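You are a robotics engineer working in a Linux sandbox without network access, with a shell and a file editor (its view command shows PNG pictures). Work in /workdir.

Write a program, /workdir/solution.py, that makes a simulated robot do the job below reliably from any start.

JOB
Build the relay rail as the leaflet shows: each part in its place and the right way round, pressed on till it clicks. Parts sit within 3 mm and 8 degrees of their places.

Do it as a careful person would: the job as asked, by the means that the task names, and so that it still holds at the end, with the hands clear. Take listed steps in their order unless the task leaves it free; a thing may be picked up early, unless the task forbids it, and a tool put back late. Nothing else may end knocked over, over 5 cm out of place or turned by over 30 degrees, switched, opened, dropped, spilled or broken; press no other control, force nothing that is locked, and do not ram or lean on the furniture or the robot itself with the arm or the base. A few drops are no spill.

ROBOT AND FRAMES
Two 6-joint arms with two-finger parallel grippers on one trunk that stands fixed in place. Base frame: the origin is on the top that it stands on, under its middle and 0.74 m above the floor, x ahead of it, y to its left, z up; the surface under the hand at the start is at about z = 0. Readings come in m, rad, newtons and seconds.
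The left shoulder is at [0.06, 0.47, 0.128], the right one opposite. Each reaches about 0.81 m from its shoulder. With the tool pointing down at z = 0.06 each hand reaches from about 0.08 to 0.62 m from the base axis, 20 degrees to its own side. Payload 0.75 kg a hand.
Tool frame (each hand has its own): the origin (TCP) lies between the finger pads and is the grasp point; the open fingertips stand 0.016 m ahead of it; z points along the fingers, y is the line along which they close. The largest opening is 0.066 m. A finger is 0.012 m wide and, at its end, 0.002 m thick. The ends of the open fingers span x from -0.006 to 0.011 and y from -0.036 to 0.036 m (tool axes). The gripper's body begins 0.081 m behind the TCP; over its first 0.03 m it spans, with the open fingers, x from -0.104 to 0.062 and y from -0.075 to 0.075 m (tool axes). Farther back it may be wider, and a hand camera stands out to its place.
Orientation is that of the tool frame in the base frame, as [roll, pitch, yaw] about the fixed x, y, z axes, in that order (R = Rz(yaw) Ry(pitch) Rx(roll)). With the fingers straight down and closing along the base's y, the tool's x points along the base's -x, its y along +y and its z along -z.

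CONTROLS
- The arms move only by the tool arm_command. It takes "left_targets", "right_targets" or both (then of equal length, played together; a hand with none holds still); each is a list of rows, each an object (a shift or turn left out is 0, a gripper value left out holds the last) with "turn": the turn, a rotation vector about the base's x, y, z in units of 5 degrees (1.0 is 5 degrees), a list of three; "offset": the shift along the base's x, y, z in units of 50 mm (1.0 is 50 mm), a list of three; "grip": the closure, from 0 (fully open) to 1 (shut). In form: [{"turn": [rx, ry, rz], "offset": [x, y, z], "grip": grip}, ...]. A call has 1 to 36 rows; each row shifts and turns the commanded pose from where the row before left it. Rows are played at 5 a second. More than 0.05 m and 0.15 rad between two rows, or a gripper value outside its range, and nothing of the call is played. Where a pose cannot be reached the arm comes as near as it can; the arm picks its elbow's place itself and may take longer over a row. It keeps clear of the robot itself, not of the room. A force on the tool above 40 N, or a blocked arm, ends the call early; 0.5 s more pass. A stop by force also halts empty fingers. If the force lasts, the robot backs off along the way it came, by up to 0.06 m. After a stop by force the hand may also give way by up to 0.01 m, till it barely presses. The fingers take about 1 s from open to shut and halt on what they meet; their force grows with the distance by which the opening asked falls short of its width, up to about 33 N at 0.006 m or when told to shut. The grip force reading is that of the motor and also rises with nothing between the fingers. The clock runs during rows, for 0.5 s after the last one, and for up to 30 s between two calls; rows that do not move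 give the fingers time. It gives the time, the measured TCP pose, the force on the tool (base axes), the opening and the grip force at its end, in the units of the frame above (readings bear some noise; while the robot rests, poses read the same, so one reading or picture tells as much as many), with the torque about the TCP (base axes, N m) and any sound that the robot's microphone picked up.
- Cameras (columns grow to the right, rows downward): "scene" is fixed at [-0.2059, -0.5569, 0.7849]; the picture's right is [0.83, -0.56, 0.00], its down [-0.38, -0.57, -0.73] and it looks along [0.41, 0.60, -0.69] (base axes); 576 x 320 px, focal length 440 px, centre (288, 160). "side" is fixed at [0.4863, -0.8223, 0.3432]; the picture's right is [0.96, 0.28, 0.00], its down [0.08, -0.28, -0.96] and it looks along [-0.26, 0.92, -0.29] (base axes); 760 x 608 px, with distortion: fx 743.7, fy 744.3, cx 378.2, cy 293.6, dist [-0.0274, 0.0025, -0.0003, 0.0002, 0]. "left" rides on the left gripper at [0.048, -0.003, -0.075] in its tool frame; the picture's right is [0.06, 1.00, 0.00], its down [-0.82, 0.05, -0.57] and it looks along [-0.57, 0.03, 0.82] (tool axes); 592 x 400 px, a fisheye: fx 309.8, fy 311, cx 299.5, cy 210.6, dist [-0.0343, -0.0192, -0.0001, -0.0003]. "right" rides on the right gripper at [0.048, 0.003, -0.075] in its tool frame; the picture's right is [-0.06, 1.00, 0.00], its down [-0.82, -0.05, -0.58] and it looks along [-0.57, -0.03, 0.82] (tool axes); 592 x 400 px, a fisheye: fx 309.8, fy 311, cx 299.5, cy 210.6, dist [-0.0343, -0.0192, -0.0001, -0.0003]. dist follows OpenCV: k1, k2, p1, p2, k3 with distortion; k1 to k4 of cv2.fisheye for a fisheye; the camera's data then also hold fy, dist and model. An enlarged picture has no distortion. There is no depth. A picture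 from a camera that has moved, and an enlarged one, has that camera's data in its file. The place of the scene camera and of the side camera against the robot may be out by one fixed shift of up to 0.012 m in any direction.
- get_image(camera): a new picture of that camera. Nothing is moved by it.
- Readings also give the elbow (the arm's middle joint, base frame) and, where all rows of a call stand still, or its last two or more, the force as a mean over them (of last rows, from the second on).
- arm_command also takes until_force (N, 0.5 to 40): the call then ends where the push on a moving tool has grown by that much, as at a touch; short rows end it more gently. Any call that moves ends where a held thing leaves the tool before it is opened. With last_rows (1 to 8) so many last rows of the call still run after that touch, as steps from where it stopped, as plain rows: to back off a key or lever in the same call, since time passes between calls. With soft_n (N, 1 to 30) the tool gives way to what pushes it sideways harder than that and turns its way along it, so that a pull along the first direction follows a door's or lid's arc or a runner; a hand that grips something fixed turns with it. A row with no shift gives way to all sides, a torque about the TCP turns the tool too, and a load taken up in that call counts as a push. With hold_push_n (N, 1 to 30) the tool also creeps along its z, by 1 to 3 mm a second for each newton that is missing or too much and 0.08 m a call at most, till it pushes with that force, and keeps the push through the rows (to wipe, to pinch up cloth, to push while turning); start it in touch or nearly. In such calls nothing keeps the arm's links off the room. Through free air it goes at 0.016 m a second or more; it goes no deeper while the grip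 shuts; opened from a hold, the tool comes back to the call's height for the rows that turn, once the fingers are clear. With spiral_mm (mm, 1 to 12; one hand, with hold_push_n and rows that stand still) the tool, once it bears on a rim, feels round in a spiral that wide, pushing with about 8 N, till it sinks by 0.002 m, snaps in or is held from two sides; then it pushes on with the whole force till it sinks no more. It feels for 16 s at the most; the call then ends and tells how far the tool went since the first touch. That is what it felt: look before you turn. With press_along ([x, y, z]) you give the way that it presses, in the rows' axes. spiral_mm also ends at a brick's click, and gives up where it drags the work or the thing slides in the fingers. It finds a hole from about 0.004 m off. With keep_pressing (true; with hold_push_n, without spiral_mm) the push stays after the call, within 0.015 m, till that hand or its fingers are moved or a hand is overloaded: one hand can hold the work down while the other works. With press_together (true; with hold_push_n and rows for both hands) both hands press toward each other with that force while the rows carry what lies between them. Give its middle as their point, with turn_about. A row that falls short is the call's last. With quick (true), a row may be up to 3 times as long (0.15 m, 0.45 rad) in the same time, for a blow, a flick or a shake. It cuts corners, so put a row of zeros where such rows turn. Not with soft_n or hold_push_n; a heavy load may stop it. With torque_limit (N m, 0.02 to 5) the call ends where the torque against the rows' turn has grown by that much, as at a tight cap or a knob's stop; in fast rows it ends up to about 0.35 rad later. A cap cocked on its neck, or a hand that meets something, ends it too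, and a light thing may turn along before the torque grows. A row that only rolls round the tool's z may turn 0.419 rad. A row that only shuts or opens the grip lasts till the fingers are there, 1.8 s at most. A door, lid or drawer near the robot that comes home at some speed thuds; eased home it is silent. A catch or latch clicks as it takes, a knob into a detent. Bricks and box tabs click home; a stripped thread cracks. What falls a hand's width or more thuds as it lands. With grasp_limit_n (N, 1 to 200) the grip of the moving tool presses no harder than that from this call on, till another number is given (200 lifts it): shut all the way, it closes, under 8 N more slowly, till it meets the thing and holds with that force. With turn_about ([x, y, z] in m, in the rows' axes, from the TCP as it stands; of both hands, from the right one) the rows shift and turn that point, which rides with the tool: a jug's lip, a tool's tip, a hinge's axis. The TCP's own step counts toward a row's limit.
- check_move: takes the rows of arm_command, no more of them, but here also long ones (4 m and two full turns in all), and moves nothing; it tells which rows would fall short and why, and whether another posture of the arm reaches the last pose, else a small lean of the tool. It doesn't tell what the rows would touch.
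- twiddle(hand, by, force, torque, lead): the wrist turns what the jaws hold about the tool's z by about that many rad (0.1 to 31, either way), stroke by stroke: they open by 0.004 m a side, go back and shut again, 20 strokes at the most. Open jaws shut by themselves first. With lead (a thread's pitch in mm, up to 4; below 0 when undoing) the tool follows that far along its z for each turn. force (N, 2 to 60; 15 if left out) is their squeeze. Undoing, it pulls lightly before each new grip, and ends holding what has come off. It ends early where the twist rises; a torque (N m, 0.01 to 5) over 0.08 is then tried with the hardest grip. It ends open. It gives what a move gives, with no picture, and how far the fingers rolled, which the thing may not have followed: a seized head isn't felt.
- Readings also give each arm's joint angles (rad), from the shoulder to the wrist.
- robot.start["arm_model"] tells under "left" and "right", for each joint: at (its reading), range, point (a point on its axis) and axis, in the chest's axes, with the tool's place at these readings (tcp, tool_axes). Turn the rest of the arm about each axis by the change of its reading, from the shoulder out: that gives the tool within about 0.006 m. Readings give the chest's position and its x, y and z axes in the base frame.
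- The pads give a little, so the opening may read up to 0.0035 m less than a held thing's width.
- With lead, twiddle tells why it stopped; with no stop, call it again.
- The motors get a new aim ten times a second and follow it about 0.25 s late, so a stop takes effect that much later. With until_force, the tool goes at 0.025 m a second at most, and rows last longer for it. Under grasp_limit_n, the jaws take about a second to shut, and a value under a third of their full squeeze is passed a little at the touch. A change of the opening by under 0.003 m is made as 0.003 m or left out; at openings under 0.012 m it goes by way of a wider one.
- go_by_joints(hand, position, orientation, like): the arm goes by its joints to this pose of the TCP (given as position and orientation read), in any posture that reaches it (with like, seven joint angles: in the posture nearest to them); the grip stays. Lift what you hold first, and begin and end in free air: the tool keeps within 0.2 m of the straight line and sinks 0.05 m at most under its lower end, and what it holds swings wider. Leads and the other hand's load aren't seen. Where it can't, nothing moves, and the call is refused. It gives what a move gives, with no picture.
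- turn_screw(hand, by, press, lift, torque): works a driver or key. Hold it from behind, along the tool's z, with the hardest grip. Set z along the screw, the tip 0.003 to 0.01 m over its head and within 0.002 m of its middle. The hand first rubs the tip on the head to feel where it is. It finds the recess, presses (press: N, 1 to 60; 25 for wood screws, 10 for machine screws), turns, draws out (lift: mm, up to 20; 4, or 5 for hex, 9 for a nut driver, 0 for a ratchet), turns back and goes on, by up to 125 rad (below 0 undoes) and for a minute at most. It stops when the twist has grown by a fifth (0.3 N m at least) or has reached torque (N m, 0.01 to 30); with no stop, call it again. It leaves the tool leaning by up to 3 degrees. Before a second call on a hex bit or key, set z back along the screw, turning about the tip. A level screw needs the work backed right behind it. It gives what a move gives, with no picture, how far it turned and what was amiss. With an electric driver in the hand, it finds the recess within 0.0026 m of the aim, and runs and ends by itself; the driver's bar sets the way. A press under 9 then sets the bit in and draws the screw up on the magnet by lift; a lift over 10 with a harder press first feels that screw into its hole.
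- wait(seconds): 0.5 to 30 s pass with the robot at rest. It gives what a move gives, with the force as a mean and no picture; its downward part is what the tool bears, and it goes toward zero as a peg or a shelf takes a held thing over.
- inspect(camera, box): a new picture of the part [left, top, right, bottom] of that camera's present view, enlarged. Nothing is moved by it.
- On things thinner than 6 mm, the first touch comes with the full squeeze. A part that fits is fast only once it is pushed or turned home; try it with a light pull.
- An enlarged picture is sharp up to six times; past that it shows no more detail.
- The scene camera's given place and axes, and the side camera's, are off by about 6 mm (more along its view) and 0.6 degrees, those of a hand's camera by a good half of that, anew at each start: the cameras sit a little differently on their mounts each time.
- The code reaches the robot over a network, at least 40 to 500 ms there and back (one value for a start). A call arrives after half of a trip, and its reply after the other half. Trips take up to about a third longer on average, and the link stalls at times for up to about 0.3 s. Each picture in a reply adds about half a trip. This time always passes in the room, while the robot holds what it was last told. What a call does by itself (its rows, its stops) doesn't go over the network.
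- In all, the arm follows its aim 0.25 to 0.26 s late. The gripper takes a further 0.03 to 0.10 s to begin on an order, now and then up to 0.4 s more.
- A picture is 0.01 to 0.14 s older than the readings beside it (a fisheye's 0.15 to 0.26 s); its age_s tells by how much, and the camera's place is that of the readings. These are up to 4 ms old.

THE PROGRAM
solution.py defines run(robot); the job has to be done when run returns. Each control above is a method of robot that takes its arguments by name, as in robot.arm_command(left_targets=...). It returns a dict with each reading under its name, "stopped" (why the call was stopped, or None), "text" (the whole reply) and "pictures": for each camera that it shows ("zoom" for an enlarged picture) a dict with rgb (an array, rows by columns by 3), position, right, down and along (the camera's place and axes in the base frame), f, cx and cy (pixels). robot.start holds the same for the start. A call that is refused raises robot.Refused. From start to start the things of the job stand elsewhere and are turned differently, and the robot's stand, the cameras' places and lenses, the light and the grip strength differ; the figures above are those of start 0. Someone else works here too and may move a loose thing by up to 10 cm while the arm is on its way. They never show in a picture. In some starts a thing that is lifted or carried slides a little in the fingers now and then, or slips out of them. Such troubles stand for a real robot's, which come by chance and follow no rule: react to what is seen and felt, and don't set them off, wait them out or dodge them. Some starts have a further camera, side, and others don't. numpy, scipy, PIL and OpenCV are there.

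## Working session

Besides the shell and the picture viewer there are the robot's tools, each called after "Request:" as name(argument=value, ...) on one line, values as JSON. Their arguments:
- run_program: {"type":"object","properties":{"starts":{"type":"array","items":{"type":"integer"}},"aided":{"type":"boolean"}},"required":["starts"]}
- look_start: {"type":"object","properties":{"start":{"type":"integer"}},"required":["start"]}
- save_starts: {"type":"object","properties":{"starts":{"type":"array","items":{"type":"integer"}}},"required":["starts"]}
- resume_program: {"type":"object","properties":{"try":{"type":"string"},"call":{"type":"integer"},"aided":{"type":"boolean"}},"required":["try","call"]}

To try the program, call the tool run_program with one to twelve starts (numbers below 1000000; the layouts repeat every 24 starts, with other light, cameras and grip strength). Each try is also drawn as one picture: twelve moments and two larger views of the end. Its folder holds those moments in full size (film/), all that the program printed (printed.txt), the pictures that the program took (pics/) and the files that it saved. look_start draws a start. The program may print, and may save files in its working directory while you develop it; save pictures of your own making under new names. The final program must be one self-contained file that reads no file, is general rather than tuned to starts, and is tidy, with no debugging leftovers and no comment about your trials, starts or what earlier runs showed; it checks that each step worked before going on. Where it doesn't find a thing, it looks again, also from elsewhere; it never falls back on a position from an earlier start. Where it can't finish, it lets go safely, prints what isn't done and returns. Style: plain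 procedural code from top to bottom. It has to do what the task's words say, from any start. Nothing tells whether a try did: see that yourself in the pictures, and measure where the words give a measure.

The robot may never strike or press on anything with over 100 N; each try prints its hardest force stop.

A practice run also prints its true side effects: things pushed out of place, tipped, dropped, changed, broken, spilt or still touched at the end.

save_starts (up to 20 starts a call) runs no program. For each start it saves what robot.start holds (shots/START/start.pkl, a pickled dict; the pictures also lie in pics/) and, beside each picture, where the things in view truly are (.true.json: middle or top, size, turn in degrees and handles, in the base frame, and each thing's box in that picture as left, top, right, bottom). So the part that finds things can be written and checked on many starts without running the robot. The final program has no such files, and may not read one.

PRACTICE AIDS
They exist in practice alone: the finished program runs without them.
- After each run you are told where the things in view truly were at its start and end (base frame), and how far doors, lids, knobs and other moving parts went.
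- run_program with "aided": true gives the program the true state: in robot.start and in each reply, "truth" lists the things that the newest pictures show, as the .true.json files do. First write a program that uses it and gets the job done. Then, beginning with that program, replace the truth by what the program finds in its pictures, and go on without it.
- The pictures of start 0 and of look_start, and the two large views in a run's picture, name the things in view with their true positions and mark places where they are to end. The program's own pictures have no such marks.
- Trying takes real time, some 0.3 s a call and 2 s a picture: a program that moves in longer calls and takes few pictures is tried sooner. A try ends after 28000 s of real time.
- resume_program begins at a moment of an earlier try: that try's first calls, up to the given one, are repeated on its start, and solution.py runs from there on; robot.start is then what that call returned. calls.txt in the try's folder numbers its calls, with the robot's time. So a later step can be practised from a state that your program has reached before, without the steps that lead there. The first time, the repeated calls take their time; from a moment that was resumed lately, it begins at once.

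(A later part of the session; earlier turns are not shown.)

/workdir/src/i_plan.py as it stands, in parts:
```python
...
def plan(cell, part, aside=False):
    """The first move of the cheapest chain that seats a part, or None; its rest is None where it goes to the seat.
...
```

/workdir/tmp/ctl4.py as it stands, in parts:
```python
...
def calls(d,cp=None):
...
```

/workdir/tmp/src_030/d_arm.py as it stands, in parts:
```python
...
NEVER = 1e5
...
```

```bash
cd /workdir && ls && wc -l src/*.py && cat src/i_plan.py
```

```text
dev
pics
runs
shots
solution.py
src
start0
tmp
   120 src/a_geometry.py
   238 src/b_shapes.py
   174 src/c_vision.py
    92 src/d_arm.py
   151 src/e_room.py
   193 src/f_motion.py
   227 src/g_look.py
   319 src/h_find.py
   184 src/i_plan.py
   317 src/j_handle.py
   114 src/k_main.py
  2129 total


# ---------------------------------------------------------------- planning

HOVER, REGRASP = 35, 12.0
RIDGES = [block(box(278, y, (PLATE_TOP, RAIL_TOP + 2))) for y in ((-17.5, -12.5), (12.5, 17.5))]  # shutting fingers catch on these


def grasps_of(shape):
    """Ways to take a shape: the tool's poses in its frame, the widths, and how ill each suits carrying and pressing."""
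    if "grasps" not in shape:
        top, rows = shape["hulls"][0], []
        tips = [hull[hull[:, 2] == 0] for hull in shape["hulls"] if shape["plug"] and hull[:, 2].min() == 0]
        blocks, height = [(0, top), (1, top)], (0, top[:, 2].max())
        blocks += [(2, tip.mean(0) + box(max(np.ptp(tip[:, 0]), 6) + 4, np.ptp(tip[:, 1]) + 4, height)) for tip in tips]
        lattice = np.array(list(itertools.product((-1, -0.45, 0, 0.45, 1), repeat=3)))
        for number, ((axis, corners), side, angle) in enumerate(itertools.product(blocks, (-1, 1), range(0, 360, 10))):
            middle, half, closing = corners.mean(0), np.ptp(corners, axis=0) / 2, np.eye(3)[axis]
            approach, tool = carry(turn(*closing * angle * DEG), np.roll(closing, 1)), np.eye(4)
            tool[:3, :3] = np.column_stack([cross(side * closing, approach), side * closing, approach])
            offsets = np.unique(lattice * (half - 2) * (1 - closing), axis=0)
            pads = offsets[:, None] + carry(tool, PAD - PINCH)
            loose = 1 - np.clip(((half - np.abs(pads) + 9 * closing).min(2) + 1) / 3.5, 0, 1).mean(1)
            keep = (loose < 0.7) & (offsets @ approach < 0.4 * half @ np.abs(approach))
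            for pinch, lack in zip(middle + offsets[keep], loose[keep]):
                carrying = 16 * lack ** 2 + 0.03 * np.linalg.norm(pinch - shape["middle"]) + 6 * (axis == 2)
                pressing = 10 * lack ** 2 + (pinch[0] ** 2 + pinch[1] ** 2) / 6 + 0.04 * pinch[2] + 20 * (1 + approach[2])
                rows.append((shift(*pinch) @ tool @ shift(*-PINCH), 2 * half[axis], carrying, pressing, number))
        grasps = dict(zip(("tools", "widths", "carrying", "pressing", "turns"), map(np.array, zip(*rows))))
        aloft = shift(0, 0, 500)
        own, tools = [body(shape, aloft)], aloft @ grasps["tools"]
        gap, gap_if_deeper = (hand_gaps(own, tools @ shift(0, 0, z), grasps["widths"] + 5, 3) for z in (0, 2.5))
        grasps["carrying"] += 0.6 * (gap_if_deeper < 1.3)
        shape["grasps"] = {key: values[gap > 2.2] for key, values in grasps.items()}
    return shape["grasps"]


def crowding(obstacles, tools, widths, slack):
    """What it costs to have the hand, open and shut, so near to things; a touch from above does the least harm."""
    raised = shift(0, 0, 1.5) @ tools
    gap = np.minimum(hand_gaps(obstacles, raised, np.minimum(widths + slack, 66), 4), hand_gaps(obstacles, raised, widths - 1, 4))
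    return 1.2 * (4 - gap) ** 2 + 3 * (1 + tools[..., 2, 2]) + 25 * (gap < 0.3) + NEVER * (gap < -1.5)


def grasp_costs(cell, obstacles, pose, grasps, slack):
    """For each arm and grasp, what it costs to have the fingers round a part at this pose with some slack."""
    tools = pose @ grasps["tools"]
    costs, some = np.full((2, len(tools)), NEVER), np.flatnonzero(tools[:, 2, 2] < -0.4)
    for row, arm in zip(costs, cell["arms"] if len(some) else []):
        low, high = joints_for(arm, tools[some]), joints_for(arm, shift(0, 0, HOVER) @ tools[some])
        gap = np.minimum(arm_gaps(cell["fixtures"], arm, low), arm_gaps(cell["fixtures"], arm, high))
        row[some] = np.maximum(strain(low), strain(high)) + 2 * (12 - gap) + NEVER * (gap < 5)
    some = np.flatnonzero(costs.min(0) < NEVER)
    if len(some):
        costs[:, some] += crowding(obstacles + RIDGES, tools[some], grasps["widths"][some], slack)
    return costs.ravel()


def free_spots(obstacles, radius):
    """The roomiest place in each patch of the table, with a cost for lack of room and for distance from the plate."""
    corner, free, spots = np.array([-560, -290]), np.pad(np.ones((240, 498), np.uint8), ((9, 1), (1, 1))), []
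    for item in obstacles:
        cv2.fillConvexPoly(free, cv2.convexHull(((item["corners"][:, :2] - corner) / 2).astype(np.int32)), 0)
    room = 2 * cv2.distanceTransform(free, cv2.DIST_L2, 5)
    for row, column in itertools.product(range(0, 250, 50), range(0, 500, 50)):
        _, most, _, place = cv2.minMaxLoc(room[row:row + 50, column:column + 50])
        spot = corner + 2 * (np.array(place) + [column, row])
        if most > radius + 8 and all(np.linalg.norm(spot - other[:2]) > 35 for other in spots):
            spots.append(np.r_[spot, max(radius + 30 - most, 0) / 8 + np.linalg.norm(spot) / 300])
    return np.array(spots).reshape(-1, 3)


def rests_for(cell, part, obstacles, grasps):
    """Poses in which the part can be put down, with the rough cost of each grasp there."""
    shape, poses, costs = part["shape"], [], []
    faces = [turn(np.pi / 2, 0, 0), turn(-np.pi / 2, 0, 0), turn(np.pi, 0, 0)] if part["hosts"] else [np.eye(4)]
    for face in faces + [turn(0, np.pi / 2, 0), turn(0, -np.pi / 2, 0)]:
        size = np.abs(carry(face, shape["size"]))
        rest = shift(0, 0, size[2] / 2) @ face @ shift(*-shape["middle"])
        spots = free_spots(obstacles, np.linalg.norm(size[:2]) / 2)
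        here = [shift(x, y, 0) @ turn(0, 0, yaw * DEG) @ rest for x, y, _ in spots for yaw in range(0, 360, 30)]
        here = np.reshape(here, (-1, 4, 4))
        bare = crowding([], rest @ grasps["tools"], grasps["widths"], 14) + 0.3 * size[2] / size[:2].min()
        some = np.flatnonzero(bare < NEVER)
        _, firsts, groups = np.unique(grasps["turns"][some], return_index=True, return_inverse=True)
        cost = np.full((len(here), 2, len(bare)), NEVER, np.float32)
        for number, arm in enumerate(cell["arms"]):
            strains = strain(joints_for(arm, here[:, None] @ grasps["tools"][some[firsts]]))
            cost[:, number, some] = strains[:, groups] + bare[some] + np.repeat(spots[:, 2:], 12, 0)
        poses.append(here)
        costs.append(cost.reshape(len(here), 2 * len(bare)))
    return np.vstack(poses), np.vstack(costs)


def seat_of(part):
    """Where a part belongs, given how its hosts sit."""
    steps = [difference(host["pose"], host["place"]) for host in part["hosts"] if host["done"]]
    if not steps:
        return part["place"]
    middle = np.mean([host["place"] for host in part["hosts"]], 0)
    return nudged(middle, np.mean(steps, 0)) @ inverse(middle) @ part["place"]


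def turns_of(shape):
    """The turns in which a shape may be mounted."""
    return [np.eye(4)] if shape["sign"] else look_alikes(shape)


def plan(cell, part, aside=False):
    """The first move of the cheapest chain that seats a part, or None; its rest is None where it goes to the seat.

    With aside, the chain has to begin with a move to the table. The more often a part has been tried, the more chance
    has a say in the choice.
    """
    grasps, obstacles = grasps_of(part["shape"]), cell["fixtures"] + bodies(cell, part)
    count, carrying = len(grasps["widths"]), np.tile(grasps["carrying"], 2).astype(np.float32)
    takes = np.array([grasp_costs(cell, obstacles, part["pose"], grasps, slack) + extra for slack, extra in ((14, 0), (7, 2.5))])
    takes += 3 * max(0, part["tries"] - 2) * cell["dice"].random((2, 72))[:, grasps["turns"] // 4].ravel()
    for closing in part["missed"]:
        takes += 10 * np.tile(np.abs(grasps["tools"][:, :3, 1] @ part["pose"][:3, :3].T @ closing) > 0.9, 2)
    built = cell["fixtures"] + [body(other["shape"], other["place"]) for other in cell["parts"][:part["number"]]]
    seats = [seat_of(part) @ extra for extra in turns_of(part["shape"])]
    ends = np.array([grasp_costs(cell, built if aside else obstacles, seat, grasps, 5) for seat in seats])
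    last = (ends.min(0) + carrying + np.tile(grasps["pressing"], 2)).astype(np.float32)
    direct = takes.min(0) + last + NEVER * aside - 2 * min(part["tries"], 6) * (takes.min(0) + last < NEVER)
    choice, chain, total = direct.argmin(), [], direct.min()
    if total > REGRASP + 6:
        rests, costs = rests_for(cell, part, obstacles, grasps)
        checked = np.zeros(len(rests), bool)
        for attempt in range(90 if len(rests) else 0):
            onward, values, toll = [last], [], np.where(checked, REGRASP - 1, REGRASP + (attempt / 25) ** 4).astype(np.float32)
            for _ in range(3):
                values.append((costs + onward[-1]).min(1) + toll)
                onward.append((costs + values[-1][:, None]).min(0) + carrying)
            totals = np.vstack([direct, takes.min(0) + onward[1:]])
            level, choice = np.unravel_index(totals.argmin(), totals.shape)
            chain, grasp, total = [], choice, totals.min()
            for k in reversed(range(level)):
                chain.append((costs[:, grasp] + values[k]).argmin())
                grasp = (costs[chain[-1]] + onward[k]).argmin()
            if checked[chain].all() or total >= NEVER:
                break
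            for rest in (rest for rest in chain if not checked[rest]):
                costs[rest] = np.maximum(costs[rest], grasp_costs(cell, obstacles, rests[rest], grasps, 14))
                checked[rest] = True
    if total >= NEVER / 2 or (chain and costs[chain[0], choice] >= NEVER):
        return None
    side, grasp = divmod(choice, count)
    cell["cost"] = total  # DEV
    return {"arm": cell["arms"][side], "grasp": grasps["tools"][grasp], "width": grasps["widths"][grasp],
            "slack": (14, 7)[takes[:, choice].argmin()], "rest": rests[chain[0]] if chain else None}


def held_grasp(arm):
    return {"tools": inverse(arm["hold"])[None], "widths": np.array([arm["opening"] + 1]), "turns": np.zeros(1)}


def held_cost(cell, arm, pose, slack):
    """What it costs to bring the held part to a pose and let go of it there."""
    return grasp_costs(cell, cell["fixtures"] + bodies(cell), pose, held_grasp(arm), slack)[int(arm is cell["arms"][1])]


def rest_for_held(cell, arm):
    """The best place to put down the part as it is held."""
    rests, costs = rests_for(cell, arm["part"], cell["fixtures"] + bodies(cell), held_grasp(arm))
    costs = costs[:, int(arm is cell["arms"][1])] + 2 * cell["dice"].random(len(costs))
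    total, best = min(((costs[k] + held_cost(cell, arm, rests[k], 14), k) for k in np.argsort(costs)[:60]), default=(NEVER, 0))
    return rests[best] if total < NEVER else None


def in_the_way(cell, part):
    """The loose parts that lie on a part's place, or could hardly be taken once it is mounted."""
    others, seated = [], body(part["shape"], part["place"])
    for other in lying(cell, part):
        points = carry(other["pose"], other["shape"]["edge"])
        gap = np.maximum(seated["low"] - points, points - seated["high"] - [8, 0, 0])[:, :2].max(1).min()
        if gap < 50 and not other["done"]:
            obstacles, grasps = cell["fixtures"] + bodies(cell, other), grasps_of(other["shape"])
            now, later = ((grasp_costs(cell, obstacles + more, other["pose"], grasps, 7) + np.tile(grasps["carrying"], 2)).min()
                          for more in ([], [seated]))
            patience = 12 if gap < 7 and points[:, 2].max() > seated["low"][2] else 6 * (later > now + 5 or later >= NEVER)
            if other["tries"] < patience:
                others.append(other)
    return sorted(others, key=lambda other: other["tries"])
```

```bash
cd /workdir; cat tmp/p134.py; cat tmp/p134b.py; cat tmp/p12.py; cat tmp/b.txt
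```

```text
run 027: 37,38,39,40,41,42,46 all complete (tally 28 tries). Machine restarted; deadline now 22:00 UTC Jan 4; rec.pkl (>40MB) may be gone
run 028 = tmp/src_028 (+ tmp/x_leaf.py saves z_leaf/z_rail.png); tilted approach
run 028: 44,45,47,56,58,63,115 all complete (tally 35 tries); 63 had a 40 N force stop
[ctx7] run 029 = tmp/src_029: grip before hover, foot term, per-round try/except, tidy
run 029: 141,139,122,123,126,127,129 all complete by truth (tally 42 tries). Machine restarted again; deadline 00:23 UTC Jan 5
run 030 = tmp/src_030 (grasps keep tips further off shoulders); leaflets checked in layouts 0-10,15,19,20,21,23
run 030: 131-134,136-138 all complete (tally 49 tries)
import sys;sys.path.insert(0,'/workdir/dev')
import lib
from lib import *
d='030_start134'
k=max(n for n in [int(f.split('cp')[-1][:-4]) for f in glob.glob('/workdir/runs/%s/cp*.pkl'%d)] if n<447)
c=load_cp('%s/cp%d.pkl'%(d,k));p=c['parts'][5];p['tries']=1
print(k,middle_of(p),p['pose'][:3,:3],[a['shoulder'][:3,3] for a in c['arms']])
for q in lying(c): 
    if not q['done']: print(q['name'],middle_of(q).round())
g=grasps_of(p['shape']);obs=c['fixtures']+bodies(c,p)
t=np.minimum(grasp_costs(c,obs,p['pose'],g,14),grasp_costs(c,obs,p['pose'],g,7)+2.5);n=len(g['widths'])
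print('takes',np.sort(t)[:8].round(),(t<NEVER).sum())
for i in np.argsort(t)[:6]: print(i//n,carry(g['tools'][i%n],PINCH),g['tools'][i%n][:3,2],g['widths'][i%n],t[i].round())
gc=lib.grasp_costs;cnt=[0]
def spy(*a): cnt[0]+=1;return gc(*a)
lib.grasp_costs=spy
m=plan(c,p);print(c['cost'],m['rest'] is None,cnt)
exec(open('/workdir/tmp/p134.py').read().split("print(k,")[0])
g=grasps_of(p['shape']);obs=c['fixtures']+bodies(c,p);n=len(g['widths'])
ends=np.array([grasp_costs(c,obs,seat_of(p)@e,g,5) for e in turns_of(p['shape'])]);last=ends.min(0)+np.tile(g['carrying']+g['pressing'],2)
for i in np.argsort(last)[:6]: print(i//n,carry(g['tools'][i%n],PINCH),g['tools'][i%n][:3,2],g['widths'][i%n],last[i].round(1))
for q in mounted(c): print(q['name'],dd(q['pose'],q['place']))
rests,costs=rests_for(c,p,obs,g);print(len(rests),(rests[:,2,2]>.9).sum());v=(costs+last).min(1);print(np.sort(v)[:10].round())
for r in np.argsort(v)[:6]: print(rests[r][:3,3],rests[r][2,:3],(grasp_costs(c,obs,rests[r],g,14)+last).min())
import sys;sys.path.insert(0,'/workdir/dev')
from lib import *
d='029_start129'
for k in sorted(int(f.split('cp')[-1][:-4]) for f in glob.glob('/workdir/runs/%s/cp*.pkl'%d))[:-1]:
    c=load_cp('%s/cp%d.pkl'%(d,k));p=next(p for p in c['parts'] if not p['done'])
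    if p['pose'] is None: continue
    p['tries']+=1;m=plan(c,p)
    print(k,p['name'],m and (m['arm']['name'][0],m['rest'] is None,carry(m['grasp'],PINCH).round(1).tolist(),m['grasp'][:3,2].round(2).tolist(),int(m['width'])))
154 earth terminal ('l', False, [0.0, 0.0, 45.0], [-1.0, 0.0, -0.0], 46)
178 earth terminal ('l', True, [0.0, 0.0, 49.0], [-0.64, 0.0, -0.77], 46)
217 neutral terminal ('l', False, [0.0, 0.0, 45.0], [-1.0, 0.0, -0.0], 46)
236 neutral terminal ('l', False, [0.0, 0.0, 45.0], [-1.0, 0.0, -0.0], 46)
243 neutral terminal ('l', False, [-2.7, 0.0, 45.0], [0.77, 0.0, -0.64], 46)
275 neutral terminal ('r', True, [2.7, 0.0, 49.0], [-0.34, 0.0, -0.94], 46)
331 line terminal ('l', False, [-2.7, 0.0, 45.0], [0.77, 0.0, -0.64], 46)
367 line terminal ('l', True, [-2.7, 0.0, 45.0], [0.17, 0.0, -0.98], 46)
390 line terminal ('r', True, [-2.7, 0.0, 45.0], [0.17, 0.0, -0.98], 46)
442 line terminal ('r', False, [6.0, 0.0, 49.0], [-0.87, 0.0, 0.5], 46)
473 line terminal ('r', True, [2.7, 0.0, 45.0], [-0.64, 0.0, -0.77], 46)
514 fuse terminal ('l', False, [0.0, 0.0, 36.0], [0.77, 0.0, -0.64], 44)
539 fuse terminal ('l', False, [0.0, 0.0, 36.0], [0.77, 0.0, -0.64], 44)
569 fuse terminal ('l', True, [0.0, 0.0, 36.0], [0.34, 0.0, -0.94], 44)
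612 power supply ('r', False, [16.0, 0.0, 53.0], [-0.87, 0.0, 0.5], 45)
651 power supply ('r', True, [0.0, 0.0, 49.0], [-0.5, 0.0, -0.87], 45)
698 black socket ('r', True, [0.0, 0.0, 27.8], [0.0, 0.0, -1.0], 53)
738 blue socket ('r', True, [0.0, 0.0, 27.8], [0.0, -0.0, -1.0], 28)
769 blue socket ('r', True, [0.0, 0.0, 27.8], [0.0, 0.0, -1.0], 53)
808 grey socket ('r', False, [0.0, 0.0, 30.0], [0.77, 0.0, -0.64], 53)
850 end stop ('l', True, [-1.3, 0.0, 35.1], [-0.34, 0.0, -0.94], 40)
889 bridge ('l', True, [0.0, 2.5, 20.0], [0.0, -0.87, -0.5], 30)
929 fuse carrier ('l', True, [0.0, 0.0, 28.0], [0.64, 0.0, -0.77], 34)
967 red lamp ('l', False, [0.0, -3.0, 10.3], [0.0, 0.94, -0.34], 15)
993 red lamp ('l', True, [0.0, -3.0, 19.2], [0.0, 0.77, -0.64], 15)
1033 green lamp ('r', False, [0.0, -1.3, 15.2], [0.0, 1.0, 0.0], 15)
1059 green lamp ('r', True, [0.0, -3.0, 19.2], [0.0, 0.64, -0.77], 15)
1096 yellow lamp ('r', True, [0.0, -3.0, 23.1], [0.0, 0.64, -0.77], 15)
1132 clear relay ('r', True, [0.0, 0.0, 44.5], [-0.5, 0.0, -0.87], 34)
1179 orange relay ('r', True, [4.0, 0.0, 37.3], [-0.87, 0.0, -0.5], 28)
1221 white relay ('r', True, [2.5, 0.0, 34.4], [-0.64, 0.0, -0.77], 30)
```

```bash
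cd /workdir && cat > tmp/p134c.py <<'EOF'
exec(open('/workdir/tmp/p134.py').read().split("print(k,")[0])
gc=lib.grasp_costs;calls=[]
def spy(cell,obs,pose,grasps,slack):
    r=gc(cell,obs,pose,grasps,slack);calls.append((pose,r));return r
lib.grasp_costs=spy
m=plan(c,p)
print(m, len(calls))
for pose,r in calls[4:]:
    print(pose[:3,3].round(),pose[2,:3].round(1),int(np.degrees(np.arctan2(pose[1,0],pose[0,0]))),(r<NEVER).sum(),r.min().round(1))
EOF
python tmp/p134c.py | head -100; python tmp/p134.py | head -40
```

```text
None 94
[  40. -134.    0.] [0. 0. 1.] 59 992 0.0
[  40. -134.    0.] [0. 0. 1.] 90 756 0.0
[  40. -134.    0.] [0. 0. 1.] -59 1124 0.0
[  40. -134.    0.] [0. 0. 1.] -30 957 0.0
[  40. -134.    0.] [0. 0. 1.] 119 1124 0.0
[  40. -134.    0.] [0. 0. 1.] -149 1119 0.0
[  40. -134.    0.] [0. 0. 1.] -120 992 0.0
[  40. -134.    0.] [0. 0. 1.] -90 756 0.0
[ -60. -146.    0.] [0. 0. 1.] 59 1084 0.0
[ -60. -146.    0.] [0. 0. 1.] 90 723 0.0
[ -60. -146.    0.] [0. 0. 1.] 119 971 0.0
[ -60. -146.    0.] [0. 0. 1.] -90 723 0.0
[ -60. -146.    0.] [0. 0. 1.] -59 971 0.0
[ -60. -146.    0.] [0. 0. 1.] -30 1142 0.0
[ -60. -146.    0.] [0. 0. 1.] -149 886 0.0
[ -60. -146.    0.] [0. 0. 1.] -120 1084 0.0
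[ -96. -158.    0.] [0. 0. 1.] 90 626 0.0
[ -96. -158.    0.] [0. 0. 1.] 119 963 0.0
[ -96. -158.    0.] [0. 0. 1.] -90 626 0.0
[ -96. -158.    0.] [0. 0. 1.] -59 963 0.0
[ -96. -158.    0.] [0. 0. 1.] -149 883 0.0
[ -96. -158.    0.] [0. 0. 1.] -120 1025 0.0
[ -96. -158.    0.] [0. 0. 1.] 59 1025 0.0
[ -96. -158.    0.] [0. 0. 1.] 150 1095 0.0
[ 150. -128.    0.] [0. 0. 1.] 59 726 0.0
[ 150. -128.    0.] [0. 0. 1.] -30 743 0.0
[ 150. -128.    0.] [0. 0. 1.] 90 734 0.0
[ 150. -128.    0.] [0. 0. 1.] -120 726 0.0
[ 150. -128.    0.] [0. 0. 1.] -90 734 0.0
[ -60. -146.    0.] [0. 0. 1.] 150 1142 0.0
[-248.  -30.    0.] [0. 0. 1.] -59 491 0.0
[-160. -192.    0.] [0. 0. 1.] 90 573 0.0
[-160. -192.    0.] [0. 0. 1.] -120 742 0.0
[-160. -192.    0.] [0. 0. 1.] -90 573 0.0
[-160. -192.    0.] [0. 0. 1.] 119 929 0.0
[-160. -192.    0.] [0. 0. 1.] -149 873 0.0
[-160. -192.    0.] [0. 0. 1.] -59 929 0.0
[-160. -192.    0.] [0. 0. 1.] 150 803 0.0
[-248.  -30.    0.] [0. 0. 1.] -30 629 0.0
[-248.  -30.    0.] [0. 0. 1.] 150 629 0.0
[-248.  -30.    0.] [0. 0. 1.] 119 491 0.0
[-248.  -30.    0.] [0. 0. 1.] -90 766 0.0
[ -96. -158.    0.] [0. 0. 1.] -30 1095 0.0
[  40. -134.    0.] [0. 0. 1.] 29 1119 0.0
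[ 150. -128.    0.] [0. 0. 1.] 29 833 0.0
[-266.  -90.    0.] [0. 0. 1.] -59 428 0.0
[-452.  100.    0.] [0. 0. 1.] 0 407 0.0
[-452.  100.    0.] [0. 0. 1.] 180 407 0.0
[-452.  100.    0.] [0. 0. 1.] -30 694 0.0
[ 150. -128.    0.] [0. 0. 1.] -149 833 0.0
[-452.  100.    0.] [0. 0. 1.] -149 738 0.0
[-160. -192.    0.] [0. 0. 1.] 59 742 0.0
[-452.  100.    0.] [0. 0. 1.] 29 738 0.0
[-360.  108.    0.] [0. 0. 1.] 0 737 0.0
[-360.  108.    0.] [0. 0. 1.] 150 564 0.0
[-360.  108.    0.] [0. 0. 1.] 180 737 0.0
[-360.  108.    0.] [0. 0. 1.] -30 564 0.0
[-452.  100.    0.] [0. 0. 1.] 150 694 0.0
[-266.  -90.    0.] [0. 0. 1.] -90 494 0.0
[206. -26.   0.] [0. 0. 1.] 29 846 0.0
[206. -26.   0.] [0. 0. 1.] 59 506 0.0
[206. -26.   0.] [0. 0. 1.] -149 846 0.0
[206. -26.   0.] [0. 0. 1.] -120 506 0.0
[338. 104.   0.] [0. 0. 1.] 0 791 0.0
[338. 104.   0.] [0. 0. 1.] 29 489 0.0
[338. 104.   0.] [0. 0. 1.] 180 791 0.0
[338. 104.   0.] [0. 0. 1.] -149 489 0.0
[ 170. -220.    0.] [0. 0. 1.] -90 526 0.0
[ 170. -220.    0.] [0. 0. 1.] -59 760 0.0
[ 170. -220.    0.] [0. 0. 1.] 90 526 0.0
[262. 116.   0.] [0. 0. 1.] 29 425 0.0
[262. 116.   0.] [0. 0. 1.] 59 763 0.0
[262. 116.   0.] [0. 0. 1.] 180 765 0.0
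[262. 116.   0.] [0. 0. 1.] -149 425 0.0
[-266.  -90.    0.] [0. 0. 1.] 119 428 0.0
[ 170. -220.    0.] [0. 0. 1.] 59 967 0.0
[ 170. -220.    0.] [0. 0. 1.] 29 830 0.0
[338. 104.   0.] [0. 0. 1.] 59 781 0.0
[ 170. -220.    0.] [0. 0. 1.] -30 909 0.0
[ -60. -192.    0.] [0. 0. 1.] 59 716 0.0
[ -60. -192.    0.] [0. 0. 1.] 90 490 0.0
[ -60. -192.    0.] [0. 0. 1.] -90 490 0.0
[ -60. -192.    0.] [0. 0. 1.] -59 931 0.0
[ -60. -192.    0.] [0. 0. 1.] 119 931 0.0
[ -60. -192.    0.] [0. 0. 1.] 150 796 0.0
[ -60. -192.    0.] [0. 0. 1.] -149 849 0.0
[ -60. -192.    0.] [0. 0. 1.] -120 716 0.0
[206. -26.   0.] [0. 0. 1.] -90 856 0.0
[ 170. -220.    0.] [0. 0. 1.] -120 967 0.0
[ 150. -128.    0.] [0. 0. 1.] 119 847 0.0
438 [ -15.   -133.47    7.47] [[ 0.01 -0.81 -0.59]
 [-0.   -0.59  0.81]
 [-1.   -0.   -0.  ]] [array([-471.22, -209.75,  126.56]), array([ 470.03, -220.77,  127.56])]
fuse terminal [ -15. -133.    7.]
power supply [ 261. -226.   17.]
black socket [305.  30.  15.]
blue socket [310. 199.  15.]
grey socket [243. -98.   9.]
end stop [-323.  -25.   21.]
bridge [-232.   57.    5.]
fuse carrier [-299.  163.   11.]
red lamp [-184.  -88.    5.]
green lamp [-348.   36.    7.]
yellow lamp [ 107. -192.    3.]
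clear relay [85. 27. 38.]
orange relay [209.  54.  11.]
white relay [39. 85.  7.]
takes [0. 0. 0. 0. 0. 0. 0. 0.] 170
1 [-3.15  0.   39.6 ] [1. 0. 0.] 44.0 0.0
1 [-3.15  0.   44.  ] [1. 0. 0.] 44.0 0.0
1 [ 0.   0.  39.6] [1. 0. 0.] 44.0 0.0
1 [ 0.  0. 44.] [1. 0. 0.] 44.0 0.0
1 [-7.  0. 36.] [1. 0. 0.] 44.0 0.0
1 [-7.   0.  39.6] [1. 0. 0.] 44.0 0.0Traceback (most recent call last):
  File "/workdir/tmp/p134.py", line 17, in <module>
    m=plan(c,p);print(c['cost'],m['rest'] is None,cnt)
                                ~^^^^^^^^
TypeError: 'NoneType' object is not subscriptable
```

```bash
cd /workdir && cat src/d_arm.py src/e_room.py
```

```text
# ---------------------------------------------------------------- arms

UPPER_ARM, FOREARM, HAND = np.array([59.55, 0, 300]), 300.0, 199.75
LOWEST = np.array([-2.9, -1.2, 0.45, -2.6, 0.33, -2.93])
HIGHEST = np.array([2.9, 1.12, 2.85, 2.6, 2.08, 2.93])
NEVER = 1e5
SIGNS = {"left": np.array([-1, 1, 1, -1, 1, -1.0]), "right": np.ones(6)}


def spins(axis, angles):
    """Rotation matrices about one of the coordinate axes."""
    out = np.zeros(np.shape(angles) + (3, 3))
    i, j = (axis + 1) % 3, (axis + 2) % 3
    out[..., axis, axis] = 1
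    out[..., i, i] = out[..., j, j] = np.cos(angles)
    out[..., j, i], out[..., i, j] = np.sin(angles), -np.sin(angles)
    return out


def links(joints):
    """The elbow, the wrist, the tool's pose and the joints' axes, as seen from the shoulder."""
    frame, frames, axes = np.eye(3), [], []
    for number, axis in enumerate((2, 1, 1, 2, 1, 2)):
        frame = frame @ spins(axis, joints[..., number])
        frames.append(frame)
        axes.append(frame[..., axis])
    elbow = frames[1] @ UPPER_ARM
    wrist = elbow + FOREARM * axes[3]
    tool = np.tile(np.eye(4), joints.shape[:-1] + (1, 1))
    tool[..., :3, :3], tool[..., :3, 3] = frame, wrist + HAND * axes[5]
    return elbow, wrist, tool, np.stack(axes, -2)


def jacobian(joints):
    elbow, wrist, tool, axes = links(joints)
    pivots = np.array([0 * elbow, 0 * elbow, elbow, wrist, wrist, wrist])
    return np.vstack([cross(axes, tool[:3, 3] - pivots).T, axes.T])


def shoulder_joints(wrist):
    """The first three joints that bring the wrist to a place."""
    upper, lean = np.linalg.norm(UPPER_ARM), np.arctan2(UPPER_ARM[0], UPPER_ARM[2])
    bend = np.arccos(np.clip((dot(wrist, wrist) - upper ** 2 - FOREARM ** 2) / (2 * upper * FOREARM), -1, 1))
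    slant = np.arctan2(np.hypot(wrist[..., 0], wrist[..., 1]), wrist[..., 2])
    lift = slant - np.arctan2(FOREARM * np.sin(bend), upper + FOREARM * np.cos(bend)) - lean
    return np.stack([np.arctan2(wrist[..., 1], wrist[..., 0]), lift, bend + lean], -1)


def tool_at(arm, joints):
    """Where the tool truly is at these joint readings."""
    return arm["shoulder"] @ links(joints + arm["offsets"])[2]


def tool_of(arm):
    return tool_at(arm, arm["joints"])


def joints_for(arm, tools):
    """The joint readings that truly bring the tool to these poses."""
    tools = inverse(arm["shoulder"]) @ tools
    first = shoulder_joints(tools[..., :3, 3] - HAND * tools[..., :3, 2])
    forearm = spins(2, first[..., 0]) @ spins(1, first[..., 1] + first[..., 2])
    hand = np.swapaxes(forearm, -1, -2) @ tools[..., :3, :3]
    last = [np.arctan2(hand[..., 1, 2], hand[..., 0, 2]), np.arccos(np.clip(hand[..., 2, 2], -1, 1)),
            np.arctan2(hand[..., 2, 1], -hand[..., 2, 0])]
    return np.concatenate([first, np.stack(last, -1)], -1) - arm["offsets"]


def within_reach(joints):
    return ((joints > LOWEST) & (joints < HIGHEST)).all(-1)


def strain(joints):
    """What a posture costs for being near a joint's limit, or stretched at the elbow or the wrist."""
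    spare = np.minimum((joints - LOWEST) / [0.2, 0.2, 0.35, 0.3, 0.45, 0.25], (HIGHEST - joints) / [0.2, 0.1, 0.2, 0.3, 0.15, 0.25])
    return 12 * (np.clip(1 - spare, 0, 1) ** 2).sum(-1) + NEVER * (spare.min(-1) < 0.1)


def take_readings(arm, reply):
    """Notes a reply's readings; the pose is read more finely than the joints, so it sharpens them."""
    name = arm["name"]
    roll, pitch, yaw = reply[name + "_orientation"]
    read = shift(*(np.array(reply[name + "_position"]) * 1000 - arm["origin"]))
    read[:3, :3] = spins(2, yaw) @ spins(1, pitch) @ spins(0, roll)
    joints = np.array(reply[name + "_joint angles"])[[0, 1, 3, 4, 5, 6]] * SIGNS[name]
    weights = np.repeat([1 / 0.11, 1 / 0.0007], 3)
    rows = np.vstack([jacobian(joints) * weights[:, None], np.eye(6) / 0.0007])
    misses = np.r_[difference(read, links(joints)[2]) * weights, np.zeros(6)]
    arm["joints"] = joints + np.linalg.lstsq(rows, misses, rcond=None)[0]
    arm["opening"] = reply[name + "_opening"] * 1000


# ---------------------------------------------------------------- the room and the hand in it

FINGER = np.array([[16, -1.7, 8.7, 0.2, 2], [11, -5.5, 10.5, 0.6, 4], [0, -8.5, 12.5, 1.5, 7.5], [-37, -22, 20.5, 4.4, 24],
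                   [-51, -27.5, 29, 5.5, 26.5]])
PAD = np.array([(x, 0, z) for x in (-1, 3.5, 8) for z in (15.5, 13, 10)])
PINCH = PAD.mean(0)
TIP = shift(-PINCH[0], 0, -FINGER[0, 0])  # the tool as seen from between its fingertips
HOUSINGS = [box(56, 150, (-105, -75)), box((-40, 20), 44, (-140, -105)), box((-118, -60), 44, (-143, -97)),
            box((35, 62), 40, (-92, -66))]


def finger_ring(z):
    """Points round a finger's section; a row of FINGER is z, the limits in x, and the inner and outer face."""
    back, front, inner, outer = (np.interp(-z, -FINGER[:, 0], FINGER[:, k]) for k in range(1, 5))
    return [(x, y, z) for x in np.linspace(back, front, 3 if z > 3 else 4) for y in (inner, outer)]


def hand_balls():
    """The fingers and the rest of the hand as balls: centre, radius, and the way in which opening moves them."""
    balls = []
    for z, side in itertools.product((16, 12, 8, 4, 0, -5, -11, -18, -26, -35, -44, -51), (-1, 1)):
        balls += [(x, side * y, z, max(0, 4 - z) * 0.06, side) for x, y, z in finger_ring(z)]
    balls += [(x, side * 14, -63, 15, side) for x in (-10, 10) for side in (-1, 1)]
    for corners in HOUSINGS:
        ranges = [np.linspace(low + 11, high - 11, 2 + int(high - low - 23) // 20) for low, high in corners[[0, -1]].T]
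        balls += [(*centre, 19, 0) for centre in itertools.product(*ranges)]
    return np.array(balls + [(0, 0, z, 48, 0) for z in (-150, -175, -200)], float)


HAND_BALLS = hand_balls()


def finger_hulls(opening):
    finger = np.array([point for z in FINGER[:, 0] for point in finger_ring(z)]) + [0, opening / 2, 0]
    pieces = [finger[finger[:, 2] >= -37], finger[finger[:, 2] <= -37], box(40, (opening / 2 + 3, opening / 2 + 26), (-79, -51))]
    return [piece * [1, side, 1] for piece in pieces for side in (-1, 1)]


def obstacle(solids, corners):
    return {"solids": solids, "corners": corners, "low": corners.min(0), "high": corners.max(0)}


def block(corners):
    return obstacle(planes_of(corners)[None], corners)


def body(shape, pose):
    return obstacle(placed(shape["solids"], pose), carry(pose, shape["corners"]))


def lying(cell, but=None):
    """The parts whose place is known, apart from those in a hand."""
    held = [arm["part"] for arm in cell["arms"]] + [but]
    return [part for part in cell["parts"] if part["pose"] is not None and not any(part is other for other in held)]


def mounted(cell):
    return [part for part in cell["parts"] if part["done"]]


def middle_of(part):
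    return carry(part["pose"], part["shape"]["middle"])


def radius_of(part):
    return np.linalg.norm(part["shape"]["size"]) / 2


def lose(part, last_seen):
    log("LOST", part["name"], last_seen)  # DEV
    part.update(pose=None, done=False, sought=False, missed=[], last_seen=np.r_[last_seen[:2], 15])


def bodies(cell, but=None):
    return [body(part["shape"], part["pose"]) for part in lying(cell, but)]


def fixtures_round(arms):
    """The plate and holder, the leaflets, the walls, the next kit on the bench, and the robot's feet and trunk."""
    feet = [arm["shoulder"][:3, 3] * [1, 1, 0] for arm in arms]
    trunk = (feet[0] + feet[1]) / 2 - [0, arms[0]["origin"][0], 0]
    leaflet = np.vstack([box(424, (200, 400), (-1, 2)), box(424, (345, 400), (270, 272))])
    shapes = [leaflet, leaflet + [772, 0, 0], box((-900, -596), 2000, (-1, 900)), box(3000, (440, 900), (-1, 900)),
              box((420, 1100), (-66, 172), (-1, 30)), box((570, 1100), (110, 172), (-1, 140)), drum(53, -1, 40) + trunk,
              drum(42, -1, 95) + trunk, np.vstack([drum(28, 80, 81), drum(28, 900, 901) - [0, 200, 0]]) + trunk]
    shapes += [drum(radius, -1, height) + foot for foot in feet for radius, height in ((102, 14), (70, 80), (60, 150))]
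    return [body(PLATE, np.eye(4)), body(HOLDER, np.eye(4))] + [block(corners) for corners in shapes]


def partner(cell, arm):
    return next(other for other in cell["arms"] if other is not arm)


def room_for(cell, arm):
    """All that is in an arm's way, with room for the other arm to sink."""
    other = partner(cell, arm)
    elbow, wrist = (carry(other["shoulder"], point) for point in links(other["joints"] + other["offsets"])[:2])
    hand = carry(tool_of(other), np.vstack(HOUSINGS + finger_hulls(66) + [box(80, 80, (-240, -150))]) * [1.1, 1.1, 1])
    cube = box(100, 100, (-90, 50))
    shapes = [(hand, hand - 40 * UP), (cube + other["shoulder"][:3, 3], cube + elbow), (cube + elbow, cube + wrist)]
    return [block(np.vstack(ends)) for ends in shapes] + cell["fixtures"] + bodies(cell)


def gaps(obstacles, points, radii=0.0, enough=12.0):
    """The least gap between each set of balls and the obstacles or the table, up to what is enough."""
    radii = np.broadcast_to(radii, points.shape[:-1]).ravel()
    flat = points.reshape(-1, 3)
    least = np.minimum(flat[:, 2] - radii, enough)
    x, y, z = np.ascontiguousarray(flat.T)
    reach = radii + enough
    low, high = flat.min(0) - reach.max(), flat.max(0) + reach.max()
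    for item in obstacles:
        if (item["low"] < high).all() and (item["high"] > low).all():
            near = np.flatnonzero((z - reach < item["high"][2]) & (x + reach > item["low"][0]) & (x - reach < item["high"][0]))
            near = near[(y[near] + reach[near] > item["low"][1]) & (y[near] - reach[near] < item["high"][1])]
            if len(near):
                least[near] = np.minimum(least[near], outside_by(item["solids"], flat[near]).min(1) - radii[near])
    return least.reshape(points.shape[:-1]).min(-1)


def spread(poses, points):
    """The points carried by each of many poses."""
    return points @ np.swapaxes(poses[..., :3, :3], -1, -2) + poses[..., None, :3, 3]


def hand_gaps(obstacles, tools, opening, enough=12.0):
    balls = HAND_BALLS[:, :3] + np.asarray(opening)[..., None, None] / 2 * HAND_BALLS[:, 4:] * [0, 1, 0]
    return gaps(obstacles, spread(tools, balls), HAND_BALLS[:, 3], enough)


def body_gaps(arm, joints):
    """About how far the hand is from where the controller halts it, short of the arm's foot, the upper arm or the trunk."""
    elbow, wrist, tool, axes = links(joints)
    cuff, palm = (wrist + length * axes[..., 5, :] for length in (32, 135))
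    trunk = np.array([[31, 0, -16], [-123, 0, 324]]) - arm["origin"]
    limits = [np.linalg.norm(palm + 102 * UP, axis=-1) - 176, to_segment(palm, 0 * elbow, elbow) - 115]
    limits += [to_segment(point, *trunk) - 110 for point in (cuff, palm)]
    limits += [to_segment(tool[..., :3, 3], -128 * UP, -70 * UP) - 142]
    limits += [np.linalg.norm((joints - other) * [30, 90, 135, 60, 90, 22], axis=-1) - 12 for other in arm["refused"][-60:]]
    return np.min(limits, 0)


def arm_gaps(obstacles, arm, joints):
    elbow, wrist, _, axes = links(joints + arm["offsets"])
    heel = 0.96 * elbow - 0.19 * cross(axes[..., 1, :], elbow)
    points = [heel + side * axes[..., 1, :] for side in (-28, 28)]
    points += [elbow + (wrist - elbow) * share for share in (0, 0.2, 0.4, 0.6, 0.8)]
    gap = gaps(obstacles, carry(arm["shoulder"], np.stack(points, -2)), np.array([32, 32, 58, 50, 45, 45, 45]))
    return np.minimum(gap, np.interp(body_gaps(arm, joints), [-60, -8, 20], [-60, 5, 12]))
```

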